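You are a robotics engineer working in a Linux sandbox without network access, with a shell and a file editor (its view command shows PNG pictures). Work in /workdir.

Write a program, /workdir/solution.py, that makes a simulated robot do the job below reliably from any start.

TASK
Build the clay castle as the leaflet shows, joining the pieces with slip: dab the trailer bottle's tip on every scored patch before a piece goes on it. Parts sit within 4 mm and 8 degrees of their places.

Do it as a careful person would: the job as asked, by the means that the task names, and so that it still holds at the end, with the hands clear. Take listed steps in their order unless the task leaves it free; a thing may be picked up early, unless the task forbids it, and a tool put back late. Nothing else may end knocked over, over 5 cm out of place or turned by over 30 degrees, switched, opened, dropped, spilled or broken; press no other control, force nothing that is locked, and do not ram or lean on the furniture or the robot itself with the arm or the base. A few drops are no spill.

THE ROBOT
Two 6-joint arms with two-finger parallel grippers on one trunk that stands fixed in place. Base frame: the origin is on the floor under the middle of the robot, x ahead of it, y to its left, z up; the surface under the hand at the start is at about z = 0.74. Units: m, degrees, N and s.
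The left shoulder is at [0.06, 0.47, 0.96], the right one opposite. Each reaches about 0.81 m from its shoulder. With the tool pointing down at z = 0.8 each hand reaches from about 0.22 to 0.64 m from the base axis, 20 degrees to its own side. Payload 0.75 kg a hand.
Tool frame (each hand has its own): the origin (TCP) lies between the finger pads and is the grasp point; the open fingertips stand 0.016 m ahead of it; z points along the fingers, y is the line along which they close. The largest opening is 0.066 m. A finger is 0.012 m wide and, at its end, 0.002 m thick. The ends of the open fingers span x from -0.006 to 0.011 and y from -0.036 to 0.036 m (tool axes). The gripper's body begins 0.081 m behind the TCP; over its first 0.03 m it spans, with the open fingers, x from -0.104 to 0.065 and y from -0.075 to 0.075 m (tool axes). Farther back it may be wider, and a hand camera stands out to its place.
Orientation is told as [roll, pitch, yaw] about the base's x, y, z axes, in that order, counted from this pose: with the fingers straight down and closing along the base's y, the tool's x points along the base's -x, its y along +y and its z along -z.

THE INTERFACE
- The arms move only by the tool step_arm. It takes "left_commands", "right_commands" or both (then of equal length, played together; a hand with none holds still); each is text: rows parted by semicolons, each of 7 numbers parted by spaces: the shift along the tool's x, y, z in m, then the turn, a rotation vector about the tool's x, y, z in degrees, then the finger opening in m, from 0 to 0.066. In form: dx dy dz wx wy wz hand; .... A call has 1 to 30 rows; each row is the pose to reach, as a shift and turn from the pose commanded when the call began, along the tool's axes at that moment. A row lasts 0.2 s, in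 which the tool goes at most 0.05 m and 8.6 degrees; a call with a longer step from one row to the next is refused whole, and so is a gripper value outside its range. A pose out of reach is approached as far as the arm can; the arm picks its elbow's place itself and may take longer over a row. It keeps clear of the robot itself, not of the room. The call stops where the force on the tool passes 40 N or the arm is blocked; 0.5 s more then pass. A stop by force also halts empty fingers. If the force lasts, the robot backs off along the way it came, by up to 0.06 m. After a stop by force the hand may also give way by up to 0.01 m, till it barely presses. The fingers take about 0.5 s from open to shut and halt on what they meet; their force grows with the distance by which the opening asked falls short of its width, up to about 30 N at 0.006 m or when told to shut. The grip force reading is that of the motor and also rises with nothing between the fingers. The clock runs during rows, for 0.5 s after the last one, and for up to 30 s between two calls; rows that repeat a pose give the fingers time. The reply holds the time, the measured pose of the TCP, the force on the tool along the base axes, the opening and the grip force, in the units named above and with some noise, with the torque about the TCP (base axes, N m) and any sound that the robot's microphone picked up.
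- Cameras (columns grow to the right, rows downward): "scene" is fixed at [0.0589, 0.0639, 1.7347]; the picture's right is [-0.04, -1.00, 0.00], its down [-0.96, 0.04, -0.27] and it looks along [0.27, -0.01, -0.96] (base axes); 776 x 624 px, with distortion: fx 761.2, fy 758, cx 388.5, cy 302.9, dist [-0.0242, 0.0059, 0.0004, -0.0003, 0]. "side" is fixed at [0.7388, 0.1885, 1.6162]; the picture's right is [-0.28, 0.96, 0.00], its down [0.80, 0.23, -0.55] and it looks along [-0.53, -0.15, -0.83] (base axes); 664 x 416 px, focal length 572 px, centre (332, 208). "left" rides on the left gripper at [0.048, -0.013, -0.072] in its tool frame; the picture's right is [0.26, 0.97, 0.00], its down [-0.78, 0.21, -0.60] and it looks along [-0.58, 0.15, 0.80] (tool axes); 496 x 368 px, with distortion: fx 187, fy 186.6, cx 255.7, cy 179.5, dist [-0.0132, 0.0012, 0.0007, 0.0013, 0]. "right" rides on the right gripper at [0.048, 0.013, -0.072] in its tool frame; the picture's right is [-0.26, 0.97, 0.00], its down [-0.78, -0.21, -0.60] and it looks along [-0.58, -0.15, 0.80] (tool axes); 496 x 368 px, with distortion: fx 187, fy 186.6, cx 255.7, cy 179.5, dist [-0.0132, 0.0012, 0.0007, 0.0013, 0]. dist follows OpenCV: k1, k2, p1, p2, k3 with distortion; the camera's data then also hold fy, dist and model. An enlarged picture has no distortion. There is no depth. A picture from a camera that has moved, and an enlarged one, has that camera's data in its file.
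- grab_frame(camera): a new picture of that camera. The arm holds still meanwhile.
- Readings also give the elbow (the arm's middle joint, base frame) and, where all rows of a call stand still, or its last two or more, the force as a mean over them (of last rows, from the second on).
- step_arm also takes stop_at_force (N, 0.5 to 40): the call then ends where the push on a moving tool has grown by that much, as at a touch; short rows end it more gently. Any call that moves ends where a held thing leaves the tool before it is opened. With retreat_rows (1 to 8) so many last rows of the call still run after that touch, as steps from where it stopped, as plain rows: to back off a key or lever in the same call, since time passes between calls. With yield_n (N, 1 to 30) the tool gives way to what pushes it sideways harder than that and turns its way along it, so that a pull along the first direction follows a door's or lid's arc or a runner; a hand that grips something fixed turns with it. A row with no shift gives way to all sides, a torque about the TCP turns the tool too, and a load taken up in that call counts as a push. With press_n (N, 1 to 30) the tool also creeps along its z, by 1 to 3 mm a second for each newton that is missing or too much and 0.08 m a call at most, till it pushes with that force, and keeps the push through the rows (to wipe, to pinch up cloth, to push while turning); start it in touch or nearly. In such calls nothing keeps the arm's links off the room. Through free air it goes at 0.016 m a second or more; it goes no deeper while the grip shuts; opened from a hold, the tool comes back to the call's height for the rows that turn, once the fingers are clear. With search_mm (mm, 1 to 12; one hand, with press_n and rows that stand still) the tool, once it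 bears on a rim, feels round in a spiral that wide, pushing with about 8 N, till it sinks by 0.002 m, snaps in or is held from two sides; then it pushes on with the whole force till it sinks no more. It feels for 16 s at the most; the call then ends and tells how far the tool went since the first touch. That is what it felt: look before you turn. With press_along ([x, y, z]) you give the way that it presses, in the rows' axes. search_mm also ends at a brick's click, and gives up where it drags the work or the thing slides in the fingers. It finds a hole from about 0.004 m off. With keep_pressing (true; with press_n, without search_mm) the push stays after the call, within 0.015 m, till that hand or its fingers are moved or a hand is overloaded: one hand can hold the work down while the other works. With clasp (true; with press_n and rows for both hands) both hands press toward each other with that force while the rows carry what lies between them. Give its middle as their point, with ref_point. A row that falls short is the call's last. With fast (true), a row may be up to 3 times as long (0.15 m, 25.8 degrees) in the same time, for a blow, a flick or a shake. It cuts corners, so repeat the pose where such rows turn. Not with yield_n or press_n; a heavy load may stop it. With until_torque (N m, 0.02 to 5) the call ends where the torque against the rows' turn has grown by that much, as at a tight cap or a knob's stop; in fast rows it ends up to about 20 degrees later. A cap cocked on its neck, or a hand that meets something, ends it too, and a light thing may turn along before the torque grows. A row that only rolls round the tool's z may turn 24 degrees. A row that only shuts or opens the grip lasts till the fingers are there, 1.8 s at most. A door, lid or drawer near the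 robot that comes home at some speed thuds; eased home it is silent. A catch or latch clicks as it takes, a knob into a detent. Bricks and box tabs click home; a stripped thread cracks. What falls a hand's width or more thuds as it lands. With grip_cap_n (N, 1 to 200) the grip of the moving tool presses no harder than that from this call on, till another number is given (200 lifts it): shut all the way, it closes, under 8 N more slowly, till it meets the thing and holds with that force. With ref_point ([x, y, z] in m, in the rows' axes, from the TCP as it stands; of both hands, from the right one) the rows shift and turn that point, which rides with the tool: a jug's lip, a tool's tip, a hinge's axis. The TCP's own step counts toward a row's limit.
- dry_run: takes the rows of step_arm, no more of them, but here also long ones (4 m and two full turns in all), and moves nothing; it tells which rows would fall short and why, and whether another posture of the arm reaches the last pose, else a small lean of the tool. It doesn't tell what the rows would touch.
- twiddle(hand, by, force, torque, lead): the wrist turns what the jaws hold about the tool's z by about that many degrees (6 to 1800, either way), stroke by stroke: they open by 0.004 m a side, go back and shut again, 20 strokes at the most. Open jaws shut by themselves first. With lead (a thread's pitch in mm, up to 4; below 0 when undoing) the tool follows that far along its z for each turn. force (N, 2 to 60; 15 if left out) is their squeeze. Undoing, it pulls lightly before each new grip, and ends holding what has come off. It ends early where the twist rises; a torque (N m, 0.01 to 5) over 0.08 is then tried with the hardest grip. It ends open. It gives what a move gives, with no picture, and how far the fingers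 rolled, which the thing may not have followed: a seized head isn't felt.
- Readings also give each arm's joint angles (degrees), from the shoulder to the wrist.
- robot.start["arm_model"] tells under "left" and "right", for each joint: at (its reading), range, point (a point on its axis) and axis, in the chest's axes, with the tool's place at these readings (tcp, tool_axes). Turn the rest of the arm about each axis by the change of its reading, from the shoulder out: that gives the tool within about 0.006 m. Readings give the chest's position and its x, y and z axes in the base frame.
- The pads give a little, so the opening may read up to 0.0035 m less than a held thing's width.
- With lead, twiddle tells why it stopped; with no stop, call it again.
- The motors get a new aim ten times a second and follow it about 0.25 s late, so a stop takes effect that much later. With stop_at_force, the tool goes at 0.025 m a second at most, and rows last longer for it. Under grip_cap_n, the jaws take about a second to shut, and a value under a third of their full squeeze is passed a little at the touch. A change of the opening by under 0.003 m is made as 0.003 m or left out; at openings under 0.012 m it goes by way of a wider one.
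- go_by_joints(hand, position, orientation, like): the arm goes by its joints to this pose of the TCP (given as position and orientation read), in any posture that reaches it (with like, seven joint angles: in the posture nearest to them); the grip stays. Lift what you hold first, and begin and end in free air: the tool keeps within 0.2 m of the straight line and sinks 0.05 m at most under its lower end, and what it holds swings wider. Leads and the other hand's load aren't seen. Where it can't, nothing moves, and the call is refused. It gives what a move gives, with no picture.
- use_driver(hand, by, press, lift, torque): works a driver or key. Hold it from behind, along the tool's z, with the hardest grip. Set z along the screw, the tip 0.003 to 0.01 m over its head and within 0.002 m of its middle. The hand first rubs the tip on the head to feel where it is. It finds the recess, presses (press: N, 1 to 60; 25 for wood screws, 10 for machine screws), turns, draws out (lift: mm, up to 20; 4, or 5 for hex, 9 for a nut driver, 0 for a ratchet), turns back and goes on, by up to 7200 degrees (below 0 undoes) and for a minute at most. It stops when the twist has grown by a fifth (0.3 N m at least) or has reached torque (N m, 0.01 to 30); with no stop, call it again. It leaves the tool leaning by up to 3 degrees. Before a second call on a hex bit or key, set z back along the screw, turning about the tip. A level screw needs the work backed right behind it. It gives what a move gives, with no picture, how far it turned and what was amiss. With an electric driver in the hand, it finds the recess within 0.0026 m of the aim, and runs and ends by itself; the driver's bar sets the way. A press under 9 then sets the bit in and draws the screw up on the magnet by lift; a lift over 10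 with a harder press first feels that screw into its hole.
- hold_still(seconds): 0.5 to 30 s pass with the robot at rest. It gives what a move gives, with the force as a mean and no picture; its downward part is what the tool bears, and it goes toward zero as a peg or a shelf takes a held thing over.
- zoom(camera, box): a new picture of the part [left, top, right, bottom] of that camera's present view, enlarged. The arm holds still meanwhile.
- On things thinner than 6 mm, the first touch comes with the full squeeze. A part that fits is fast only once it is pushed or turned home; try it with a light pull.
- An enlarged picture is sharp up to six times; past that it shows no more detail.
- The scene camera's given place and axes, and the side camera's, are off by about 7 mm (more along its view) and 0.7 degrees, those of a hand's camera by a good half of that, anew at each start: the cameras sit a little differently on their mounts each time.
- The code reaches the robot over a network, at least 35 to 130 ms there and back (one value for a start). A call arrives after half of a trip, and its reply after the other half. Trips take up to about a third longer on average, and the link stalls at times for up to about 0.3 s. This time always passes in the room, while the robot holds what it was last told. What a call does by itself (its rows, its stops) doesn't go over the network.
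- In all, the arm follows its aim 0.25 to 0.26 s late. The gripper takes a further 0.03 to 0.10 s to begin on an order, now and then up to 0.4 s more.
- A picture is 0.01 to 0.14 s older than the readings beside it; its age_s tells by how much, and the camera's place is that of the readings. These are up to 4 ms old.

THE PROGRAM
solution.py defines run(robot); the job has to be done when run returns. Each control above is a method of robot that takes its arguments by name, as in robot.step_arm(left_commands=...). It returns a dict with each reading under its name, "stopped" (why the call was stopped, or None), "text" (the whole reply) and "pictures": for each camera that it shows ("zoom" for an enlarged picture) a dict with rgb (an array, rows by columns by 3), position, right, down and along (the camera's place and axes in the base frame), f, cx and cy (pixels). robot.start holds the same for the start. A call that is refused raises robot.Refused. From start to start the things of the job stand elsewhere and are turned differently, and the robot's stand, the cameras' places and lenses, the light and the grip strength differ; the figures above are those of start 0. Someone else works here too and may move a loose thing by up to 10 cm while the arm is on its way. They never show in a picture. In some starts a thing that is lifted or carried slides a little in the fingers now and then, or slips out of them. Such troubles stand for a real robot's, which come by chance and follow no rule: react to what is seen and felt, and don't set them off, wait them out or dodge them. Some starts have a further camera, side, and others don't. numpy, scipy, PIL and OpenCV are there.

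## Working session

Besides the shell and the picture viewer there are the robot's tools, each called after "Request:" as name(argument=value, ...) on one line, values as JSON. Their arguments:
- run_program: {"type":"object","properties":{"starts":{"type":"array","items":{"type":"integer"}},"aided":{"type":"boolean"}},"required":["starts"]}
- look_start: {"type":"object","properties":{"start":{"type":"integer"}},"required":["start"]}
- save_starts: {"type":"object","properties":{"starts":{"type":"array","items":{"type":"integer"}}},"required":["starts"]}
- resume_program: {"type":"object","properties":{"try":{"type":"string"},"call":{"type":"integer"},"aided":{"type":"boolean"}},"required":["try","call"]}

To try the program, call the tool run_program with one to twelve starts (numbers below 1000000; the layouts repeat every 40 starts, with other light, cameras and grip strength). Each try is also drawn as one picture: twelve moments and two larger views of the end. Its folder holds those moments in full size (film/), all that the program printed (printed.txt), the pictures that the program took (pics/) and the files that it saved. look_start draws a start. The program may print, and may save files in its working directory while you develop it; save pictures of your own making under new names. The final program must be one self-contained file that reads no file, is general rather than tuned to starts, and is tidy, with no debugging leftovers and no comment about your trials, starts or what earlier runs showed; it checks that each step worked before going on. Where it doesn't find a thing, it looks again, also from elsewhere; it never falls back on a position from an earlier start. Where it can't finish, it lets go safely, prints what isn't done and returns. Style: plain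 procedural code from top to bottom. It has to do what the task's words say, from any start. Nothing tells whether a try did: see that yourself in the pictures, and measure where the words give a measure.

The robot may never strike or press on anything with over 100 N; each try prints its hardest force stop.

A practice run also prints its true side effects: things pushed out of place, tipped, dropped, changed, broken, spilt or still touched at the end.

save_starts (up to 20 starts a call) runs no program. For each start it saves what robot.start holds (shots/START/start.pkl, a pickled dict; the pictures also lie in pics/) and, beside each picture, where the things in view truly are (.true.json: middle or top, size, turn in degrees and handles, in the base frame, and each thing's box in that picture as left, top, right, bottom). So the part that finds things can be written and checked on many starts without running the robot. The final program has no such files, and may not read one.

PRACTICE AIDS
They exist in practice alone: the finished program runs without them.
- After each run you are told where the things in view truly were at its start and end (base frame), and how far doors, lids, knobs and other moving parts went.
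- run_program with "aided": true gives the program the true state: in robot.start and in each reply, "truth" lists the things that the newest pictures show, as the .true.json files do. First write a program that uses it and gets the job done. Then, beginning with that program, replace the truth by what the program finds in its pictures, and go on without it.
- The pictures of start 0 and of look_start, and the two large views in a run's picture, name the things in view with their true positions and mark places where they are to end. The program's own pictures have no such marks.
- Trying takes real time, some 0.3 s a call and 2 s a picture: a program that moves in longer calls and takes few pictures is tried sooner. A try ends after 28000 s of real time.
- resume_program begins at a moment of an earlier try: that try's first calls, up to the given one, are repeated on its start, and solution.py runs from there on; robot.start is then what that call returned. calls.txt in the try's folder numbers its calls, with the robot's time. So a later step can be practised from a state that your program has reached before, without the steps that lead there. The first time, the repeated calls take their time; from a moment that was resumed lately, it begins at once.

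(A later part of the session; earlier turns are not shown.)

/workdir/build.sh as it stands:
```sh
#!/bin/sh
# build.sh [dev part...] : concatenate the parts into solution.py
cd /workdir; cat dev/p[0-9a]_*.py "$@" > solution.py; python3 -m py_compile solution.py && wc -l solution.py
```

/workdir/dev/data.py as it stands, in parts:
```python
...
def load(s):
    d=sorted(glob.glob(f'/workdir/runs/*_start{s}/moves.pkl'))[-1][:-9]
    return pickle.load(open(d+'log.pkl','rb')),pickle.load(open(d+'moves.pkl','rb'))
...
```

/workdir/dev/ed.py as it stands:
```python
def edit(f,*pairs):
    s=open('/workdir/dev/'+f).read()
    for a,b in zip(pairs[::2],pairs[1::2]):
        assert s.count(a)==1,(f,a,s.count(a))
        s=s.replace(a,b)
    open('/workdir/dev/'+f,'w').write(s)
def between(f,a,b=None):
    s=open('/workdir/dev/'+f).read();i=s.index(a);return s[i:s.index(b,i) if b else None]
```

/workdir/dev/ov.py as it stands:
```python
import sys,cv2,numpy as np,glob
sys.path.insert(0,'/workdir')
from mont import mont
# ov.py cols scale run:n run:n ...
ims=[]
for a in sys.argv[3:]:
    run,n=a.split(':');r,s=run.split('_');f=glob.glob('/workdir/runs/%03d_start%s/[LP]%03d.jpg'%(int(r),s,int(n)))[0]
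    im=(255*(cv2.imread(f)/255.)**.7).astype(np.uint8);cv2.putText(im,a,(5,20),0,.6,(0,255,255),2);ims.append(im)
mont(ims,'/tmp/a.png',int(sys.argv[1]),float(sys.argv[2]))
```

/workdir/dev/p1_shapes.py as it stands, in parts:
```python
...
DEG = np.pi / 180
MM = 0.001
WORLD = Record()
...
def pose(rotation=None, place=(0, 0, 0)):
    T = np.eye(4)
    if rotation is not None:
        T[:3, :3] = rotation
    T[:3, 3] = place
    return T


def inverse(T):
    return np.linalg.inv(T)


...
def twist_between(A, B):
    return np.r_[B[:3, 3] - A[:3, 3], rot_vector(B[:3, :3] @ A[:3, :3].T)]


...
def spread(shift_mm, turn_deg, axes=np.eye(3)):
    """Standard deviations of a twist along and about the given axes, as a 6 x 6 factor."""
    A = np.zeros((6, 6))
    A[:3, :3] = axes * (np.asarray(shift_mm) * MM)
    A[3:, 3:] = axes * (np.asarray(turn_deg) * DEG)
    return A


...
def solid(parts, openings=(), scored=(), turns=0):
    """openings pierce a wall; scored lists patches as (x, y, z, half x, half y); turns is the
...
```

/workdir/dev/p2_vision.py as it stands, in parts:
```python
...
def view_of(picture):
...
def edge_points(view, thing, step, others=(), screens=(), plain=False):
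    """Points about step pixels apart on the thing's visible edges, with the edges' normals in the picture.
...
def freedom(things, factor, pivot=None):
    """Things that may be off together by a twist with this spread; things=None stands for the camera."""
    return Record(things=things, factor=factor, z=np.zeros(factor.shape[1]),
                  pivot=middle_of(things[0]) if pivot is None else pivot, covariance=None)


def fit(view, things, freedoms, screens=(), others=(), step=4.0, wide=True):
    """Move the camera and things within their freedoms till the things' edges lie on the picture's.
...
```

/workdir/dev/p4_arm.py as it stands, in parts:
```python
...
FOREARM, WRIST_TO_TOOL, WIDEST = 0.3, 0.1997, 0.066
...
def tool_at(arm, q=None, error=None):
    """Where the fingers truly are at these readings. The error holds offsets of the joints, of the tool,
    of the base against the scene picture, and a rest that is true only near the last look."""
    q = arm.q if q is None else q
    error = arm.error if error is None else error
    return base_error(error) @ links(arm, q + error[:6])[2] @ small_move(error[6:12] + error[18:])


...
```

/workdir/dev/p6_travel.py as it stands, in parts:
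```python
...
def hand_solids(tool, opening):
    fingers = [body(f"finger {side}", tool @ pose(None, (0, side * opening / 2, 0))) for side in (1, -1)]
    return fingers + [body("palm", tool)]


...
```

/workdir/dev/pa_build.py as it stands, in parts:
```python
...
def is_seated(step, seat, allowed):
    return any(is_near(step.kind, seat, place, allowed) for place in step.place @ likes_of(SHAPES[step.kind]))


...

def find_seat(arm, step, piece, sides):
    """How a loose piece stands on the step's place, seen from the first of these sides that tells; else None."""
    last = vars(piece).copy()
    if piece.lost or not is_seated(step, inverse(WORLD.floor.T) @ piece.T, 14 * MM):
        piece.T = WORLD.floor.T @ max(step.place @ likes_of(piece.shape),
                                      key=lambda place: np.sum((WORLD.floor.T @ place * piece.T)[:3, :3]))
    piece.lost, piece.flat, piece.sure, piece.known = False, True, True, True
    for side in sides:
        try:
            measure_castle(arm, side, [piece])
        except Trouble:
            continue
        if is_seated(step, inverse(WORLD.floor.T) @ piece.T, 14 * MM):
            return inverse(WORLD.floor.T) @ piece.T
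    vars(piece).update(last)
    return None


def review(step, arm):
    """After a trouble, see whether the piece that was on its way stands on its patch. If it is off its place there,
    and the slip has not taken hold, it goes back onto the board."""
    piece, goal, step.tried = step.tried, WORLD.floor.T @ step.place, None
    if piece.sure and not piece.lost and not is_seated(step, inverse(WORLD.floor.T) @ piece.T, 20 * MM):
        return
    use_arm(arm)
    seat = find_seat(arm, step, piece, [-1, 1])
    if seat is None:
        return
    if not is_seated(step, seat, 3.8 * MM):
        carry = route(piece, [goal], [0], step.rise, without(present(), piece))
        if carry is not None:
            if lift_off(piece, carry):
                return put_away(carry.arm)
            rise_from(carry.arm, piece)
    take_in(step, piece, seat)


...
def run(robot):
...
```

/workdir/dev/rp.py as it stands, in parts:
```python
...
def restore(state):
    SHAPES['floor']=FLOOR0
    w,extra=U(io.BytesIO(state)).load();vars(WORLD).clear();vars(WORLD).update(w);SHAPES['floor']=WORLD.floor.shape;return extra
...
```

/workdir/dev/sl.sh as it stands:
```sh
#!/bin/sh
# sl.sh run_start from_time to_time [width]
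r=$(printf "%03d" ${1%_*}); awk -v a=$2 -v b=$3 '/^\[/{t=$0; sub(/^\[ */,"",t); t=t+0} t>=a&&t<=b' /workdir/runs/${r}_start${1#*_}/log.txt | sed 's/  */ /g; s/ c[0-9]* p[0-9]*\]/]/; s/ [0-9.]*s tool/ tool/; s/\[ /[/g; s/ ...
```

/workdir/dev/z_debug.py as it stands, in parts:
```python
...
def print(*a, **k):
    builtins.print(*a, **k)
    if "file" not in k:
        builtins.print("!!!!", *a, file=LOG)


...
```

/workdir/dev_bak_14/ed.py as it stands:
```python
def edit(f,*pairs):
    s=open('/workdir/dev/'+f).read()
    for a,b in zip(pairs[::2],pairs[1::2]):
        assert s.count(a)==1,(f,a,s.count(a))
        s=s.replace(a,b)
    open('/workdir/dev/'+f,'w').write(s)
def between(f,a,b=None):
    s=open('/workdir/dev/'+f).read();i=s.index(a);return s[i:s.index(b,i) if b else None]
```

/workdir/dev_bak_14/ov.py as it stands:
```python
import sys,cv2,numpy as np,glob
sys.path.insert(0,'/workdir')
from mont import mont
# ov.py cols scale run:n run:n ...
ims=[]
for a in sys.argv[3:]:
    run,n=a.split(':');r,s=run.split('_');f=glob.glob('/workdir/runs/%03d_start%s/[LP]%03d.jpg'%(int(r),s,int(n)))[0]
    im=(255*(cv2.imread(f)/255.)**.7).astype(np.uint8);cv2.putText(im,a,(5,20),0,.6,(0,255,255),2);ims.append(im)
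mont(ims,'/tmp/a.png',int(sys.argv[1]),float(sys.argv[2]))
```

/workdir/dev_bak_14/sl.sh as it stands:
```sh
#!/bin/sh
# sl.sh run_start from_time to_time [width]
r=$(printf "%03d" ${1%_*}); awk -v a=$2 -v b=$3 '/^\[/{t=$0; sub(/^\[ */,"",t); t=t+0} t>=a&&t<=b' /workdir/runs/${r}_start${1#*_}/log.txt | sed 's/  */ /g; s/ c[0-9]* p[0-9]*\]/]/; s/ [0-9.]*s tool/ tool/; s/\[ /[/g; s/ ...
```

View /tmp/a.png

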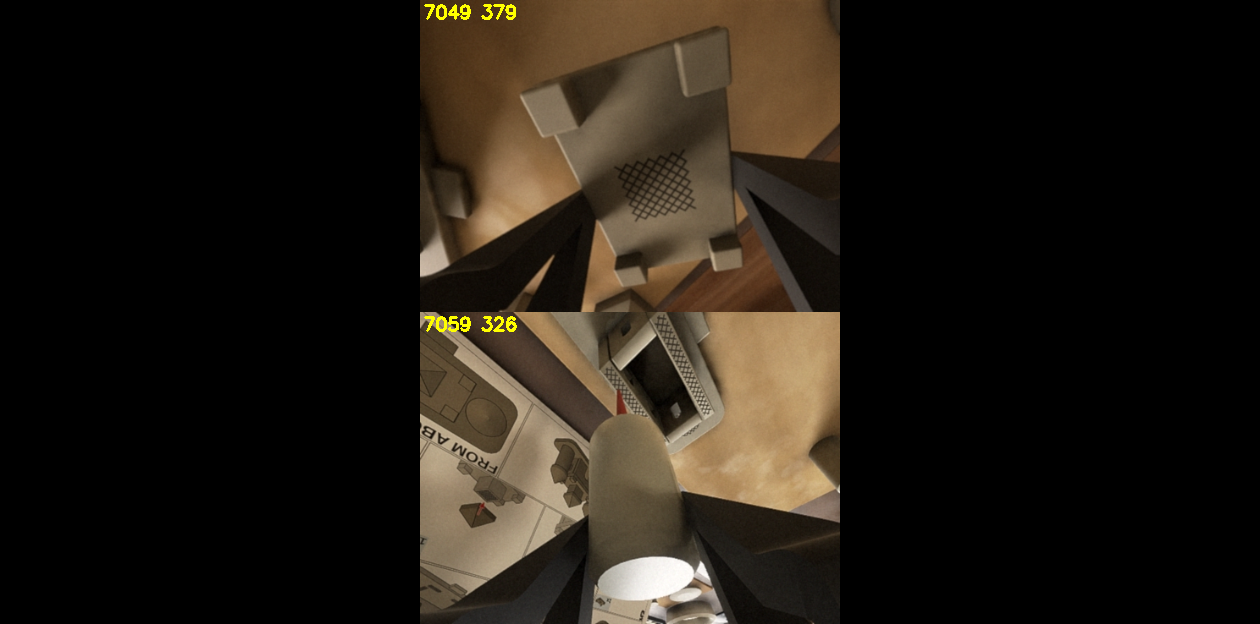

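```bash
cd /workdir; python3 - <<'EOF'
import cv2,glob,json,numpy as np
def tile(run,call):
    g=glob.glob('/workdir/runs/%s/pics/%03d_*.png'%(run,call))
    if not g: return np.zeros((312,420,3),np.uint8)
    f=g[0];im=cv2.imread(f);j=json.load(open(f[:-3]+'json'))
    im=cv2.resize(im,(420,312));cv2.putText(im,'%s %d'%(run[-4:],call),(3,18),0,.6,(0,255,255),2)
    print(run,call,np.round(j['position'],3),np.round(j['along'],2),np.round(j['right'],2))
    return im
a=[tile('081_start7049',c) for c in (421,423,438,452,457,466)]+[tile('081_start7059',c) for c in (362,366,369)]
cv2.imwrite('/tmp/a.png',np.vstack([np.hstack(a[:3]),np.hstack(a[3:6]),np.hstack(a[6:])]))
EOF
awk '$2>840 && $2<1000' runs/081_start7049/calls.txt | awk '{printf "%s:%s:%s ", $1,$2,substr($4,1,1)}' | cut -c1-900; grep -n "roof" dev/p1_shapes.py dev/p9_route.py dev/pa_build.py; sed -n '/^def grasps_of/,/^def way_out/p' dev/p9_route.py
```

```text
081_start7049 421 [ 0.351 -0.012  0.836] [ 0.78 -0.46 -0.42] [ 0.42  0.89 -0.18]
081_start7049 423 [ 0.351 -0.013  0.831] [ 0.79 -0.45 -0.42] [ 0.41  0.89 -0.18]
081_start7049 438 [ 0.431 -0.027  0.871] [-0.23 -0.1  -0.97] [-0.42 -0.88  0.19]
081_start7049 452 [0.386 0.001 0.876] [ 0.34 -0.49 -0.8 ] [0.88 0.48 0.08]
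081_start7049 457 [0.4   0.014 0.864] [-0.11 -0.56 -0.82] [ 0.96 -0.28  0.06]
081_start7049 466 [0.375 0.036 0.832] [ 0.23 -0.88 -0.42] [ 0.92  0.33 -0.19]
081_start7059 362 [ 0.088 -0.109  2.086] [ 0.23 -0.   -0.97] [-0.02 -1.    0.  ]
081_start7059 366 [ 0.445 -0.131  0.975] [ 0.6   0.3  -0.74] [-0.7   0.65 -0.3 ]
081_start7059 369 [0.374 0.207 0.882] [-0.07  0.46 -0.89] [-1.    0.01  0.08]
392:844.0:s 393:844.1:z 394:846.4:s 395:847.8:s 396:854.4:s 397:857.2:s 398:857.2:g 399:857.3:z 400:857.4:z 401:857.5:z 402:857.6:z 403:857.7:z 404:857.8:z 405:857.9:z 406:865.2:s 407:865.3:z 408:867.6:s 409:869.1:s 410:870.5:s 411:873.8:s 412:873.8:z 413:876.7:s 414:877.5:s 415:878.3:s 416:879.8:s 417:879.9:z 418:885.9:s 419:892.5:s 420:893.6:s 421:893.7:z 422:896.1:s 423:897.6:s 424:903.2:s 425:903.3:g 426:903.4:z 427:903.5:z 428:903.6:z 429:903.7:z 430:903.7:z 431:903.8:z 432:903.9:z 433:911.6:s 434:911.6:z 435:913.9:s 436:915.3:s 437:920.5:s 438:920.5:g 439:920.6:z 440:920.9:z 441:921.0:z 442:921.0:z 443:921.1:z 444:921.2:z 445:921.3:z 446:928.9:s 447:929.9:s 448:930.0:z 449:932.5:s 450:933.9:s 451:939.5:s 452:939.5:g 453:939.7:z 454:939.7:z 455:939.8:z 456:939.9:z 457:940.0:z 458:940.1:z 459:940.2:z 460:947.8:s 461:949.1:s 462:949.1:z 463:951.4:s 464:952.9:s 465:954.3:s 466:958.3:s 
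dev/p1_shapes.py:195:    "roof": solid([block((-43.7, 43.7), (-28.8, 28.8), (0, 9.2))]
dev/p9_route.py:12:    "roof": [(1, 0, 4.5, 7, 0)],
dev/pa_build.py:649:    roof = step("roof", (0, 0, 65.3), [(back, 0), (front, 0)], slack=0.7)  # Two patches take hold sooner than one.
dev/pa_build.py:650:    turret = step("turret", (0, 0, 75.5), [(roof, 0)])
dev/pa_build.py:654:    return [[back, *sides, front], [roof], [turret], [spire, *towers], cones]
dev/pa_build.py:706:    WORLD.things = [body(kind, np.eye(4)) for kind in ("floor", "stand", "bottle", *LONG_WALLS, "roof", "turret",
def grasps_of(kind):
    """Tool poses in the thing's frame, with the fingertips inside its outline; their widths and costs."""
    shape, found = SHAPES[kind], []
    low, high = shape.parts[0].corners.min(0), shape.parts[0].corners.max(0)
    for (axis, x, z, past, cost), sign, angle in itertools.product(PINCHES[kind], (1, -1), range(0, 360, 10)):
        closing = sign * np.eye(3)[axis]
        along = rot_about(closing * angle * DEG) @ np.eye(3)[(axis + 1) % 3]
        across = np.cross(closing, along)
        spot = np.where(closing, (low + high) / 2, np.array([x, 0, z]) * MM)
        room = np.where(along > 0, high - spot, spot - low) - 1.6 * MM - 5 * MM * np.abs(across)
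        advance = min([past * MM] + [r / abs(a) for r, a in zip(room, along) if abs(a) > 0.1])
        T = pose(np.c_[across, closing, along], spot + (advance - 16 * MM) * along - PADS[0] * across)
        if (sign > 0 or axis == 2) and advance > -2.5 * MM and gap([body("palm", T)], [body(kind, np.eye(4))]) > 0:
            found.append((T, (high - low)[axis], cost + max(across[2], 0) + (7 * MM - advance) / (15 * MM)))
    return Record(**dict(zip(("T", "width", "cost"), map(np.array, zip(*found)))))


def way_out(tool):
```

View /tmp/a.png

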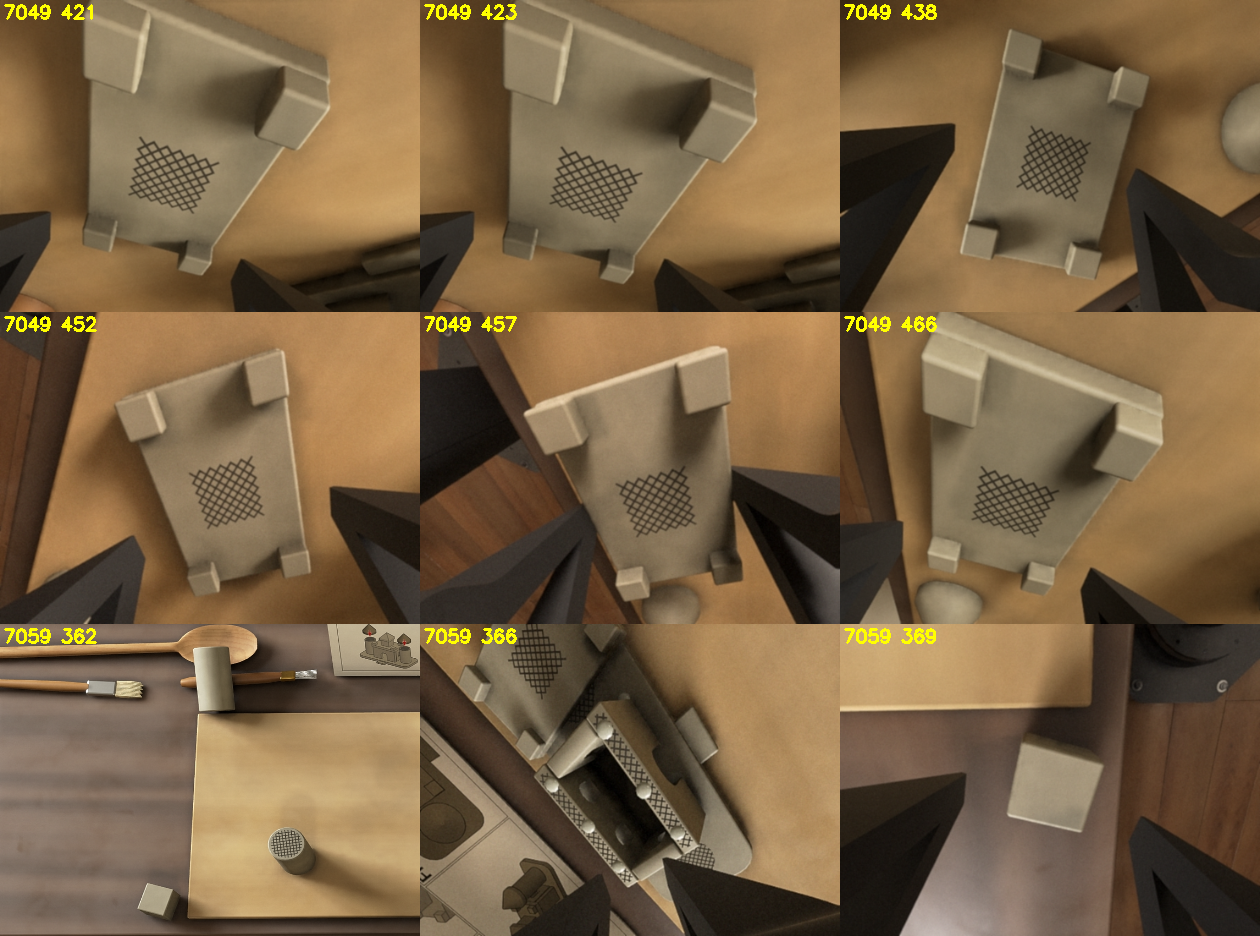

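```bash
cd /workdir/dev; cat > /tmp/e.py <<'EOF'
from ed import *
edit('pa_build.py',
'''def find_seat(arm, step, piece, sides):
    """How a loose piece stands on the step's place, seen from the first of these sides that tells; else None."""
''','''def find_seat(arm, step, piece, sides, least=0.0):
    """How a loose piece stands on the step's place, seen from the first of these sides that tells; else None.

    At least that share of its edges must be found."""
''',
'''        if is_seated(step, inverse(WORLD.floor.T) @ piece.T, 14 * MM):
            return''','''        if piece.match > least and is_seated(step, inverse(WORLD.floor.T) @ piece.T, 14 * MM):
            return''',
'''    seat = find_seat(arm, step, piece, [-1, 1])
''','''    seat = find_seat(arm, step, piece, [-1, 1], 0.57)  # The edges of bare walls can pass for those of a roof.
''')
EOF
PYTHONPATH=. python3 /tmp/e.py; grep -n "MAX_RECOVER" z_debug.py; sed -i 's/^MAX_RECOVER *= *12/MAX_RECOVER = 4/' z_debug.py; grep -n "find_seat" z_debug.py; cd ..; ./build.sh dev/z_debug.py; sed -n '/^def use_arm/,/^def [a-z_]*(/p' dev/p7_look.py; grep -n "^def " dev/p7_look.py | cut -c1-90
```

```text
311:    if D.depth > MAX_RECOVER:
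316:MAX_RECOVER = 12
2916 solution.py
def use_arm(arm):
    """Clear the other arm away; on first use, learn this one's errors from a few looks at the board."""
    park(without(WORLD.arms, arm)[0])
    for attempt in range(9):
        if arm.looks >= 3:
            return
        point = apply(WORLD.board.T, [arm.side * (0.1, 0.0, 0.17)[attempt % 3], 0, 0.03])
        wanted = np.array([(-0.5, 0.0, 1), (-0.1, -0.8 * arm.side, 1), (-0.3, 0.4 * arm.side, 1)][attempt % 3])
        arm.asked = WIDEST
        go_view(arm, point, 0.25 if arm.looks else 0.3, wanted)
        arm.fingers_found = arm.fingers_found or find_fingers(arm, 0.9 - 0.05 * attempt)
        try:
            if arm.fingers_found:
                look(arm, [], point[None], 0.8)
        except Trouble:
            continue
    raise Trouble(f"the {arm.name} hand does not recognise the table")
5:def corners_of(*things):
9:def hand_view(arm, points, least=0.5):
24:def find_fingers(arm, enough):
42:def colours_of(view, thing, others):
50:def best_fit(view, things, focus, freedoms_for, tries, clay=None, **options):
78:def fit_held(arm, view):
116:def loose_spread(thing, width):
124:def camera_doubt(arm):
134:def look(arm, focus, points, least=0.5, rivals=(), widths=(1, 1, 2.5, 2.5)):
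182:def unseen_from(arm, tool, points, things):
190:def go_view(arm, point, distance, wanted, marks=np.zeros((0, 3))):
217:def use_arm(arm):
```

Request:
run_program(starts=[7049], aided=true)

```text
start 7049: the program ran to its end; ended at 595 s after 334 calls; force stops 0; side effects: castle board is still touched; castle deck is still touched; picture: runs/082_start7049/film.png
truly, at the start (base frame, m): castle floor middle [0.538, 0.031, 0.753], turned -76.0 degrees; gate wall middle [0.473, 0.22, 0.776], turned -90.0 degrees; window wall middle [0.545, 0.205, 0.776], turned -90.0 degrees; short wall middle [0.639, 0.294, 0.763], turned 5.0 degrees; round tower middle [0.537, 0.349, 0.783], turned -112.0 degrees; cone roof middle [0.377, -0.149, 0.769], turned -77.0 degrees; short wall middle [0.369, 0.165, 0.776], turned 134.0 degrees; round tower middle [0.364, 0.22, 0.783], turned -42.0 degrees; cone roof middle [0.389, -0.26, 0.769], turned 74.0 degrees; battlement roof middle [0.525, -0.148, 0.758], turned -90.0 degrees; square turret middle [0.437, 0.112, 0.762], turned -109.0 degrees; pyramid spire middle [0.369, 0.074, 0.765], turned 154.0 degrees; slip trailer bottle middle [0.495, -0.255, 0.829], turned -90.0 degrees; clay pieces board middle [0.465, 0.03, 0.744], turned -90.0 degrees; wire scoring tool middle [0.619, 0.309, 0.746], turned -86.0 degrees; trailer stand middle [0.495, -0.255, 0.786], turned -90.0 degrees
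truly, at the end (base frame, m): castle floor middle [0.538, 0.031, 0.753], turned -76.0 degrees; gate wall middle [0.523, 0.026, 0.786], turned 104.0 degrees; window wall middle [0.565, 0.038, 0.786], turned -77.0 degrees; short wall middle [0.552, -0.002, 0.786], turned -167.0 degrees; round tower middle [0.537, 0.349, 0.783], turned -112.0 degrees; cone roof middle [0.377, -0.149, 0.769], turned -77.0 degrees; short wall middle [0.534, 0.069, 0.786], turned 14.0 degrees; round tower middle [0.364, 0.22, 0.783], turned -42.0 degrees; cone roof middle [0.389, -0.26, 0.769], turned 74.0 degrees; battlement roof middle [0.395, -0.041, 0.758], turned -90.0 degrees; square turret middle [0.437, 0.112, 0.762], turned -109.0 degrees; pyramid spire middle [0.369, 0.074, 0.765], turned 154.0 degrees; clay pieces board middle [0.465, 0.03, 0.744], turned -90.0 degrees; trailer stand middle [0.494, -0.256, 0.786], turned -90.0 degrees; slip trailer bottle middle [0.493, -0.258, 0.829], turned -90.0 degrees; castle leaflet middle [0.722, 0.01, 0.873], turned -90.0 degrees
504 s: the fingers did not get around the roof
526 s: the fingers did not get around the roof
578 s: the fingers did not get around the roof
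595 s: the fingers did not get around the roof
```

```bash
cd /workdir/dev; sh sl.sh 82_7049 485 530 210 | head -24; grep -n "finger" ../runs/082_start7049/log.txt | head -4 | cut -c1-200; grep " l q" ../runs/082_start7049/log.txt | grep -o "true-mine.*" | tr '\n' ' '; sed -n 24,41p p7_look.py; n=$(sh sl.sh 82_7049 495 504 210 | grep -o "L[0-9]* l" | tail -1 | tr -dc 0-9); echo $n; python3 ov.py 2 1.2 82_7049:$n 82_7049:1
```

```text
[485] touch miss [0.6 -0.3 3.3][0. 0.2 -0.] F [-0.4, -1.7, 7.6]
[485] touch_down -> 0.8 0.0s
[487] fingers 62.4 -> 62.8
[489] pick roof left tilt 30 at [410.1 -63.3 748.] cost 2.9 
[501] miss [-1.1 0 1.9][-0.1 0.2 -0.4] F [0.4, 0.0, 2.4]
[501] L79 l q0.60 h tool[-0.3 2.1 -0.3][-0.1 0.2 0.2] roof(550,0.62,0.47)[0.5 -0.2 -0.][0. 0 0.1]
[504] miss [-0.6 -4.7 12.3][-0.9 -0.7 -0.4] F [-6.4, 10.4, 13.0]
!!!! 504 s: the fingers did not get around the roof
[504] recover 
[511] P80 0.3s lost [] tipped [('bottle', 0), ('tower', 2)] unknown []
[511] ROUND ['roof']
[511] pick roof left tilt 30 at [410.6 -63.5 748.] cost 3.4 
[523] miss [-0.7 -0.7 0.4][-0.6 0 0.1] F [1.0, -1.2, 0.5]
[523] L81 l q0.73 h tool[0.3 1. -0.6][0.2 0. -0.1] roof(376,0.75,0.62)[0 0.5 -0.][0 0. -0.2]
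[526] miss [1.2 -8. 19.2][-1.2 -1.2 -0.8] F [-4.9, 7.1, 16.8]
!!!! 526 s: the fingers did not get around the roof
[526] recover 
3:[   39 c14 p8]     fingers 66.0 -> 66.0
4:[   39 c15 p9]   find_fingers -> False 0.4s
5:[   42 c17 p9]     fingers 66.0 -> 66.0
6:[   42 c18 p10]   find_fingers -> False 0.4s
true-mine [ 1.1 -0.4  1.3] true-mine [ 1.4 -0.8  1.4] true-mine [-2.1  2.3  1.8] true-mine [-0.1  1.6  1.4] true-mine [-1.7  1.1  1.6] true-mine [ 0.1 -0.1  0.4] true-mine [-0.3  0.3  3.7] true-mine [-0.4  0.1  3.1] true-mine [-0.8 -0.1  0.7] true-mine [-1.  -0.   0.9] true-mine [-1.4  0.4  0.6] true-mine [-1.3  0.3  0.6] true-mine [-0.2  0.5  0.8] true-mine [-0.4 -0.1  0.9] true-mine [-0.3 -0.4 -0.3] true-mine [-0.7 -0.5  0.7] def find_fingers(arm, enough):
    """Measure how the camera sits against the open fingers. Both their outlines must match well enough."""
    set_fingers(arm, WIDEST)
    tool = tool_at(arm)
    view = hand_view(arm, apply(tool, np.array([[0, -0.043, 0], [0, 0.043, 0]])), 0.4)
    fingers, view.riders, given, best = view.riders, [], view.T, enough
    for finger in fingers:
        finger.shape = solid(finger.shape.parts[:1])
        finger.shape.sharp[:] = False
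    for depth in 3 * (0, -5, 5, -10, 10, -15, 15):
        view.T = given @ pose(None, (0, 0, depth * MM))
        fit(view, fingers, [freedom(None, spread(3.5, 0.35), view.T[:3, 3].copy())], step=3)
        match = min(finger.match for finger in fingers)
        if match > best:
            best, arm.mount = match, inverse(tool) @ view.T
    return best > enough


79
```

View /tmp/a.png

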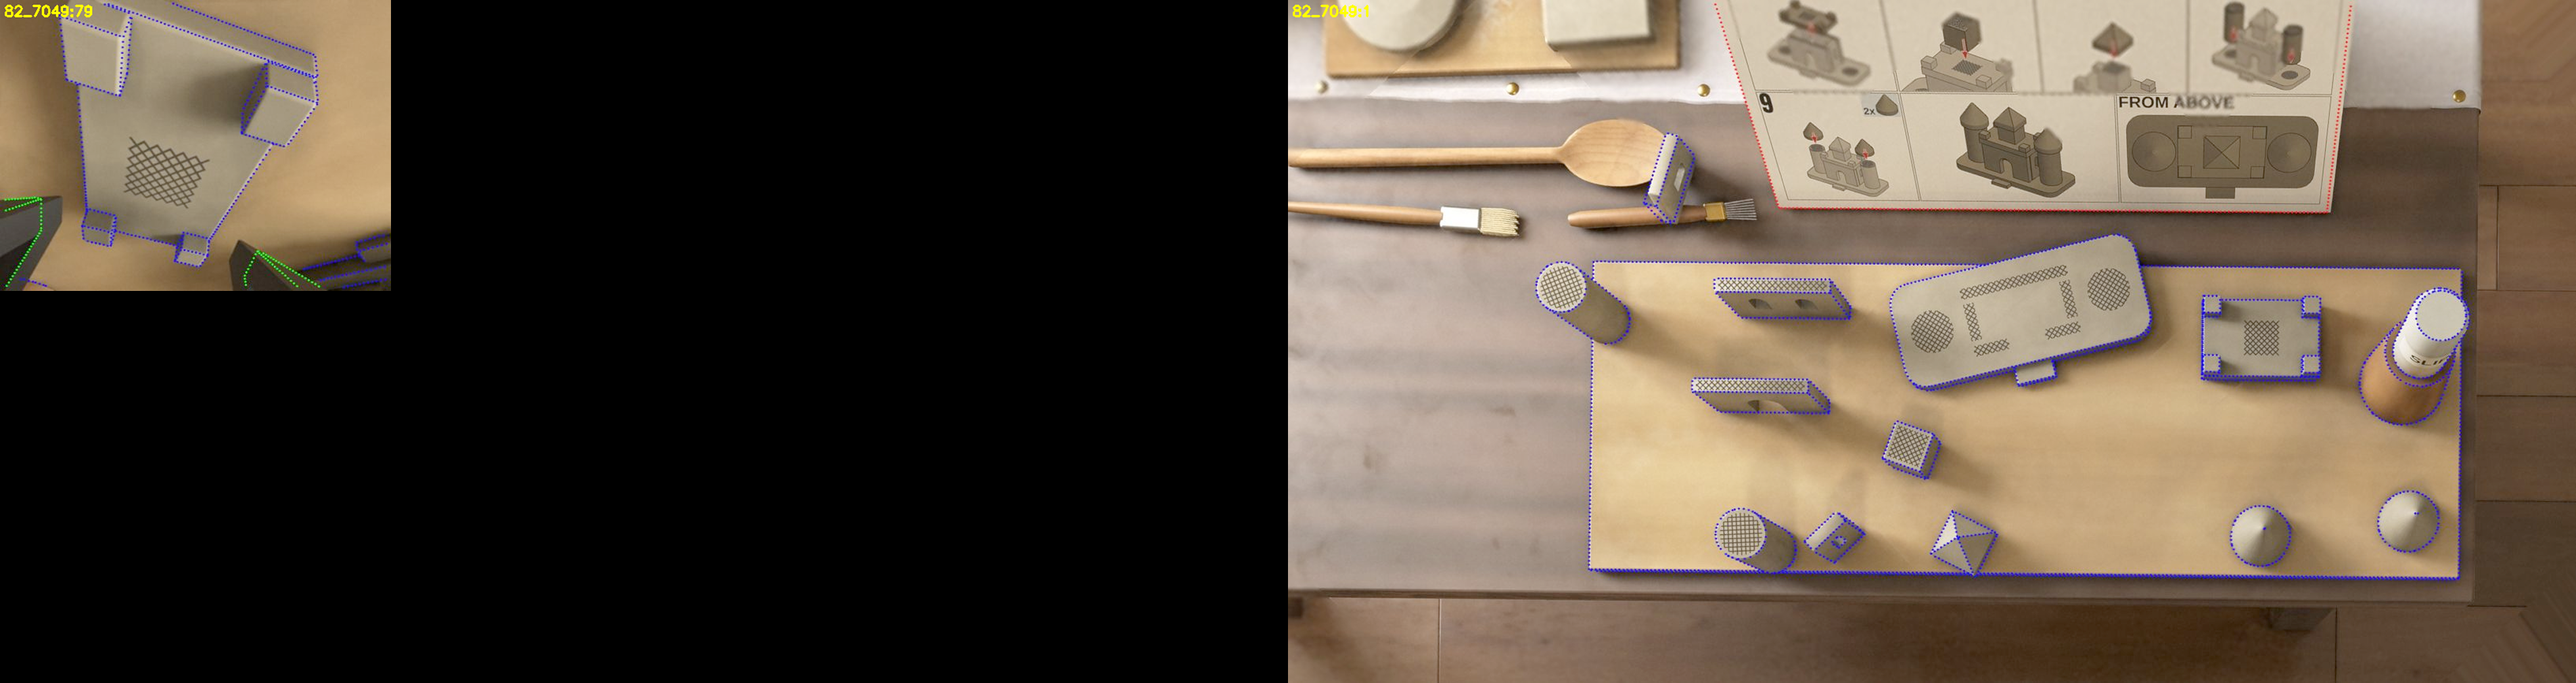

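```bash
cd /workdir/dev; sed -n 3,16p ../runs/082_start7049/log.txt | cut -c1-150; cat fingertest.py | head -40; head -20 fingerset.py; sed -n 9,23p p7_look.py; sed -n '/^def new_arm/,/^def send/p' p4_arm.py
```

```text
[   39 c14 p8]     fingers 66.0 -> 66.0
[   39 c15 p9]   find_fingers -> False 0.4s
[   42 c17 p9]     fingers 66.0 -> 66.0
[   42 c18 p10]   find_fingers -> False 0.4s
[   46 c20 p10]     fingers 66.0 -> 66.0
[   46 c21 p11]   find_fingers -> True 0.4s
[   46 c22 p12] L2 l q1.04 h 0.2s tool[ -9.2 -17.7 17.2][-0.6 0.8 -6.7]
[   48 c24 p13] L3 l q1.02 h 0.2s tool[-0.7 5.  0.7][ 0.3 -0.3 0.3]
[   50 c26 p14] L4 l q1.00 h 0.2s tool[ 3.8 8.9 -2. ][-0. -0.2 0.5]
[   60 c29 p14]     fingers 66.0 -> 66.0
[   60 c30 p15]   find_fingers -> True 0.4s
[   60 c31 p16] L5 r q1.03 h 0.2s tool[ -2.7 -24.  1.8][-1.6 4.5 1. ]
[   63 c33 p17] L6 r q0.92 h 0.1s tool[ 0.6 -1.8 0.1][-0.1 -0.3 -0. ]
[   66 c35 p18] L7 r q1.06 h 0.1s tool[-0.2 -0.2 -0.2][ 0.  0.2 -0.1]
exec(open('/workdir/dev/rp.py').read())
S=pickle.load(open('/tmp/fingerset.pkl','rb'))
def setup(r):
    v=view_of(dict(r['meta'],rgb=cv2.imread(r['pic'])[...,::-1].copy()));v.T=r['nominal']
    fingers=hand_solids(np.eye(4),WIDEST)[:2]
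    for f in fingers: f.shape=solid(f.shape.parts[:1])
    return v,fingers
if __name__=='__main__':
  ims=[]
  for r in S:
    v,fingers=setup(r);res=[]
    for k in range(5):
        v.T=r['nominal']
        m=fit(v,fingers,[freedom(None,spread(3,0.35),v.T[:3,3].copy())],step=3)
        res.append((m,[f.match for f in fingers],v.T))
    tips=np.array([[0,-.033,.016],[0,.033,.016]])
    def off(A,B): return (apply(inverse(A),tips)-apply(inverse(B),tips)).mean(0)/MM
    d=[np.linalg.norm(off(x[2],r['found'])) for x in res]
    if max(d)>1.0 or min(x[0] for x in res)<0.66 or '5019' in r['run']:
        print(r['run'],r['arm'],tw(r['nominal'],r['found']),' | '.join('%.2f(%.2f %.2f) d%.1f'%(x[0],*x[1],e) for x,e in zip(res,d)))
exec(open('/workdir/dev/rp.py').read())
out=[]
for d in sorted(glob.glob('/workdir/runs/0[45]*_start*')):
    Ls=sorted(glob.glob(d+'/L*.pkl'))[:16]
    if not Ls or not os.path.isdir(d+'/pics'): continue
    js={}
    for f in sorted(glob.glob(d+'/pics/*_zoom.json'))[:70]: js[f]=json.load(open(f))
    names=list(js)
    seen={}
    for L in Ls:
        try:
            state,meta,png,truth=pickle.load(open(L,'rb'));args=restore(state)
        except Exception as e: break
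        arm=args[0]
        if arm.held is not None or arm.opening<0.0655: continue
        if arm.name not in seen:
            if arm.looks: continue
            v=view_of(dict(meta,rgb=np.zeros((2,2,3),np.uint8)));nominal=inverse(tool_at(arm))@v.T
            k=[i for i,n in enumerate(names) if np.allclose(js[n]['position'],meta['position'],atol=3e-4) and abs(js[n]['f']-meta['f'])>1]
            if not k: continue
def hand_view(arm, points, least=0.5):
    """An enlarged picture of the hand's camera that holds these points, and at least that share of its field."""
    lens, tool = arm.lens, tool_at(arm)
    lens.T = tool @ arm.mount
    pixels = project(lens, points)
    low, high = np.clip([pixels.min(0) - 18, pixels.max(0) + 18], 0, lens.size)
    size = (lens.size * np.clip(((high - low) / lens.size).max(), least, 0.9)).astype(int)
    corner = np.clip((low + high - size) / 2, 0, lens.size - size).astype(int)
    reply = WORLD.robot.zoom(camera=arm.name, box=[int(n) for n in (*corner, *(corner + size))])
    view = view_of(reply["pictures"]["zoom"])
    view.T = lens.T
    view.riders = hand_solids(tool, arm.opening + MM * (arm.held is not None))[:2]
    return view


def new_arm(name, start):
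    arm = Record(name=name, side=1.0 if name == "right" else -1.0, asked=WIDEST, held=None, grip=None, width=0.0,
                 error=np.zeros(24), doubt=np.diag(ERROR_SPREAD ** 2), last_look=None, looks=0, fingers_found=False,
                 clay=None, adrift=False, jolted=False, failed_grasps=[],
                 way=np.zeros(6), lag=np.zeros(6), last_settled=np.zeros(6), parked=False)
    tool = read_pose(start, arm)
    arm.command = pose(TOOL_DOWN if np.trace(TOOL_DOWN @ tool[:3, :3]) > 2.99 else tool[:3, :3],
                       tool[:3, 3] + 0.005 * UP)
    arm.lens = view_of(start["pictures"][name])
    arm.mount = inverse(tool) @ arm.lens.T
    return arm


def send(arm, poses, **options):
```

```bash
cd /workdir/dev; cat > /tmp/f.py <<'EOF'
exec(open('/workdir/dev/rp.py').read())
d='/workdir/runs/082_start7049'
state,meta,png,truth=pickle.load(open(d+'/L002.pkl','rb'));arm=restore(state)[0]
v=view_of(dict(meta,rgb=np.zeros((2,2,3),np.uint8)));nominal=inverse(tool_at(arm))@v.T
print('found-nominal',twist_between(nominal,arm.mount)/([MM]*3+[DEG]*3))
js=sorted(glob.glob(d+'/pics/*_zoom.json'))
ims=[]
for f in js[7:10]:
    m=json.load(open(f));rgb=cv2.imread(f[:-4]+'png')[...,::-1].copy()
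    v=view_of(dict(m,rgb=rgb));fingers=hand_solids(np.eye(4),WIDEST)[:2]
    for g in fingers: g.shape=solid(g.shape.parts[:1]);g.shape.sharp[:]=False
    res=[]
    for depth in 2*(0,-5,5,-10,10,-15,15,20,25):
        v.T=nominal@pose(None,(0,0,depth*MM))
        fit(v,fingers,[freedom(None,spread(3.5,0.35),v.T[:3,3].copy())],step=3)
        res.append((min(g.match for g in fingers),depth,[round(g.match,2) for g in fingers],v.T))
    res.sort(key=lambda r:-r[0]);print(f[-14:])
    for r in res[:4]: print('  ',r[1:3],twist_between(nominal,r[3])/([MM]*3+[DEG]*3))
    im=cv2.resize(rgb[...,::-1],None,fx=1.4,fy=1.4)
    for T,c in((nominal,(0,0,255)),(res[0][3],(0,255,0))):
        v.T=T
        for g in fingers:
            for p in edge_points(v,g,4)[1]: cv2.circle(im,tuple((p*1.4).astype(int)),1,c,-1)
    ims.append(cv2.resize(im,(620,460)))
cv2.imwrite('/tmp/a.png',np.hstack(ims))
EOF
python3 /tmp/f.py; ls /tmp/fingerset.pkl
```

```text
found-nominal [-3.142  7.56   9.316 -0.118  0.008 -0.043]
/017_zoom.json
   (10, [np.float64(0.88), np.float64(0.86)]) [-0.632  2.622  1.856 -0.47  -0.202 -1.512]
   (15, [np.float64(0.87), np.float64(0.84)]) [-2.99   7.623  9.486 -0.132 -0.134  0.028]
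   (-5, [np.float64(0.81), np.float64(1.0)]) [  3.658   7.308 -10.044  -0.156  -0.09    0.136]
   (-5, [np.float64(0.8), np.float64(1.0)]) [  3.654   7.318 -10.04   -0.149  -0.089   0.137]
/020_zoom.json
   (10, [np.float64(0.8), np.float64(0.87)]) [-0.484  2.614  1.863 -0.447 -0.341 -1.54 ]
   (5, [np.float64(0.8), np.float64(0.87)]) [-0.485  2.618  1.852 -0.446 -0.338 -1.541]
   (5, [np.float64(0.8), np.float64(0.87)]) [-0.479  2.618  1.855 -0.447 -0.343 -1.541]
   (10, [np.float64(0.8), np.float64(0.87)]) [-0.479  2.61   1.867 -0.446 -0.347 -1.544]
/024_zoom.json
   (-5, [np.float64(0.84), np.float64(1.0)]) [  3.465   7.007 -10.056  -0.226   0.017   0.004]
   (15, [np.float64(0.94), np.float64(0.84)]) [-3.118  7.591  9.333 -0.099 -0.013 -0.035]
   (15, [np.float64(0.93), np.float64(0.84)]) [-3.135  7.574  9.318 -0.112  0.003 -0.039]
   (-15, [np.float64(0.84), np.float64(1.0)]) [  3.474   7.016 -10.051  -0.222   0.012   0.008]
/tmp/fingerset.pkl
```

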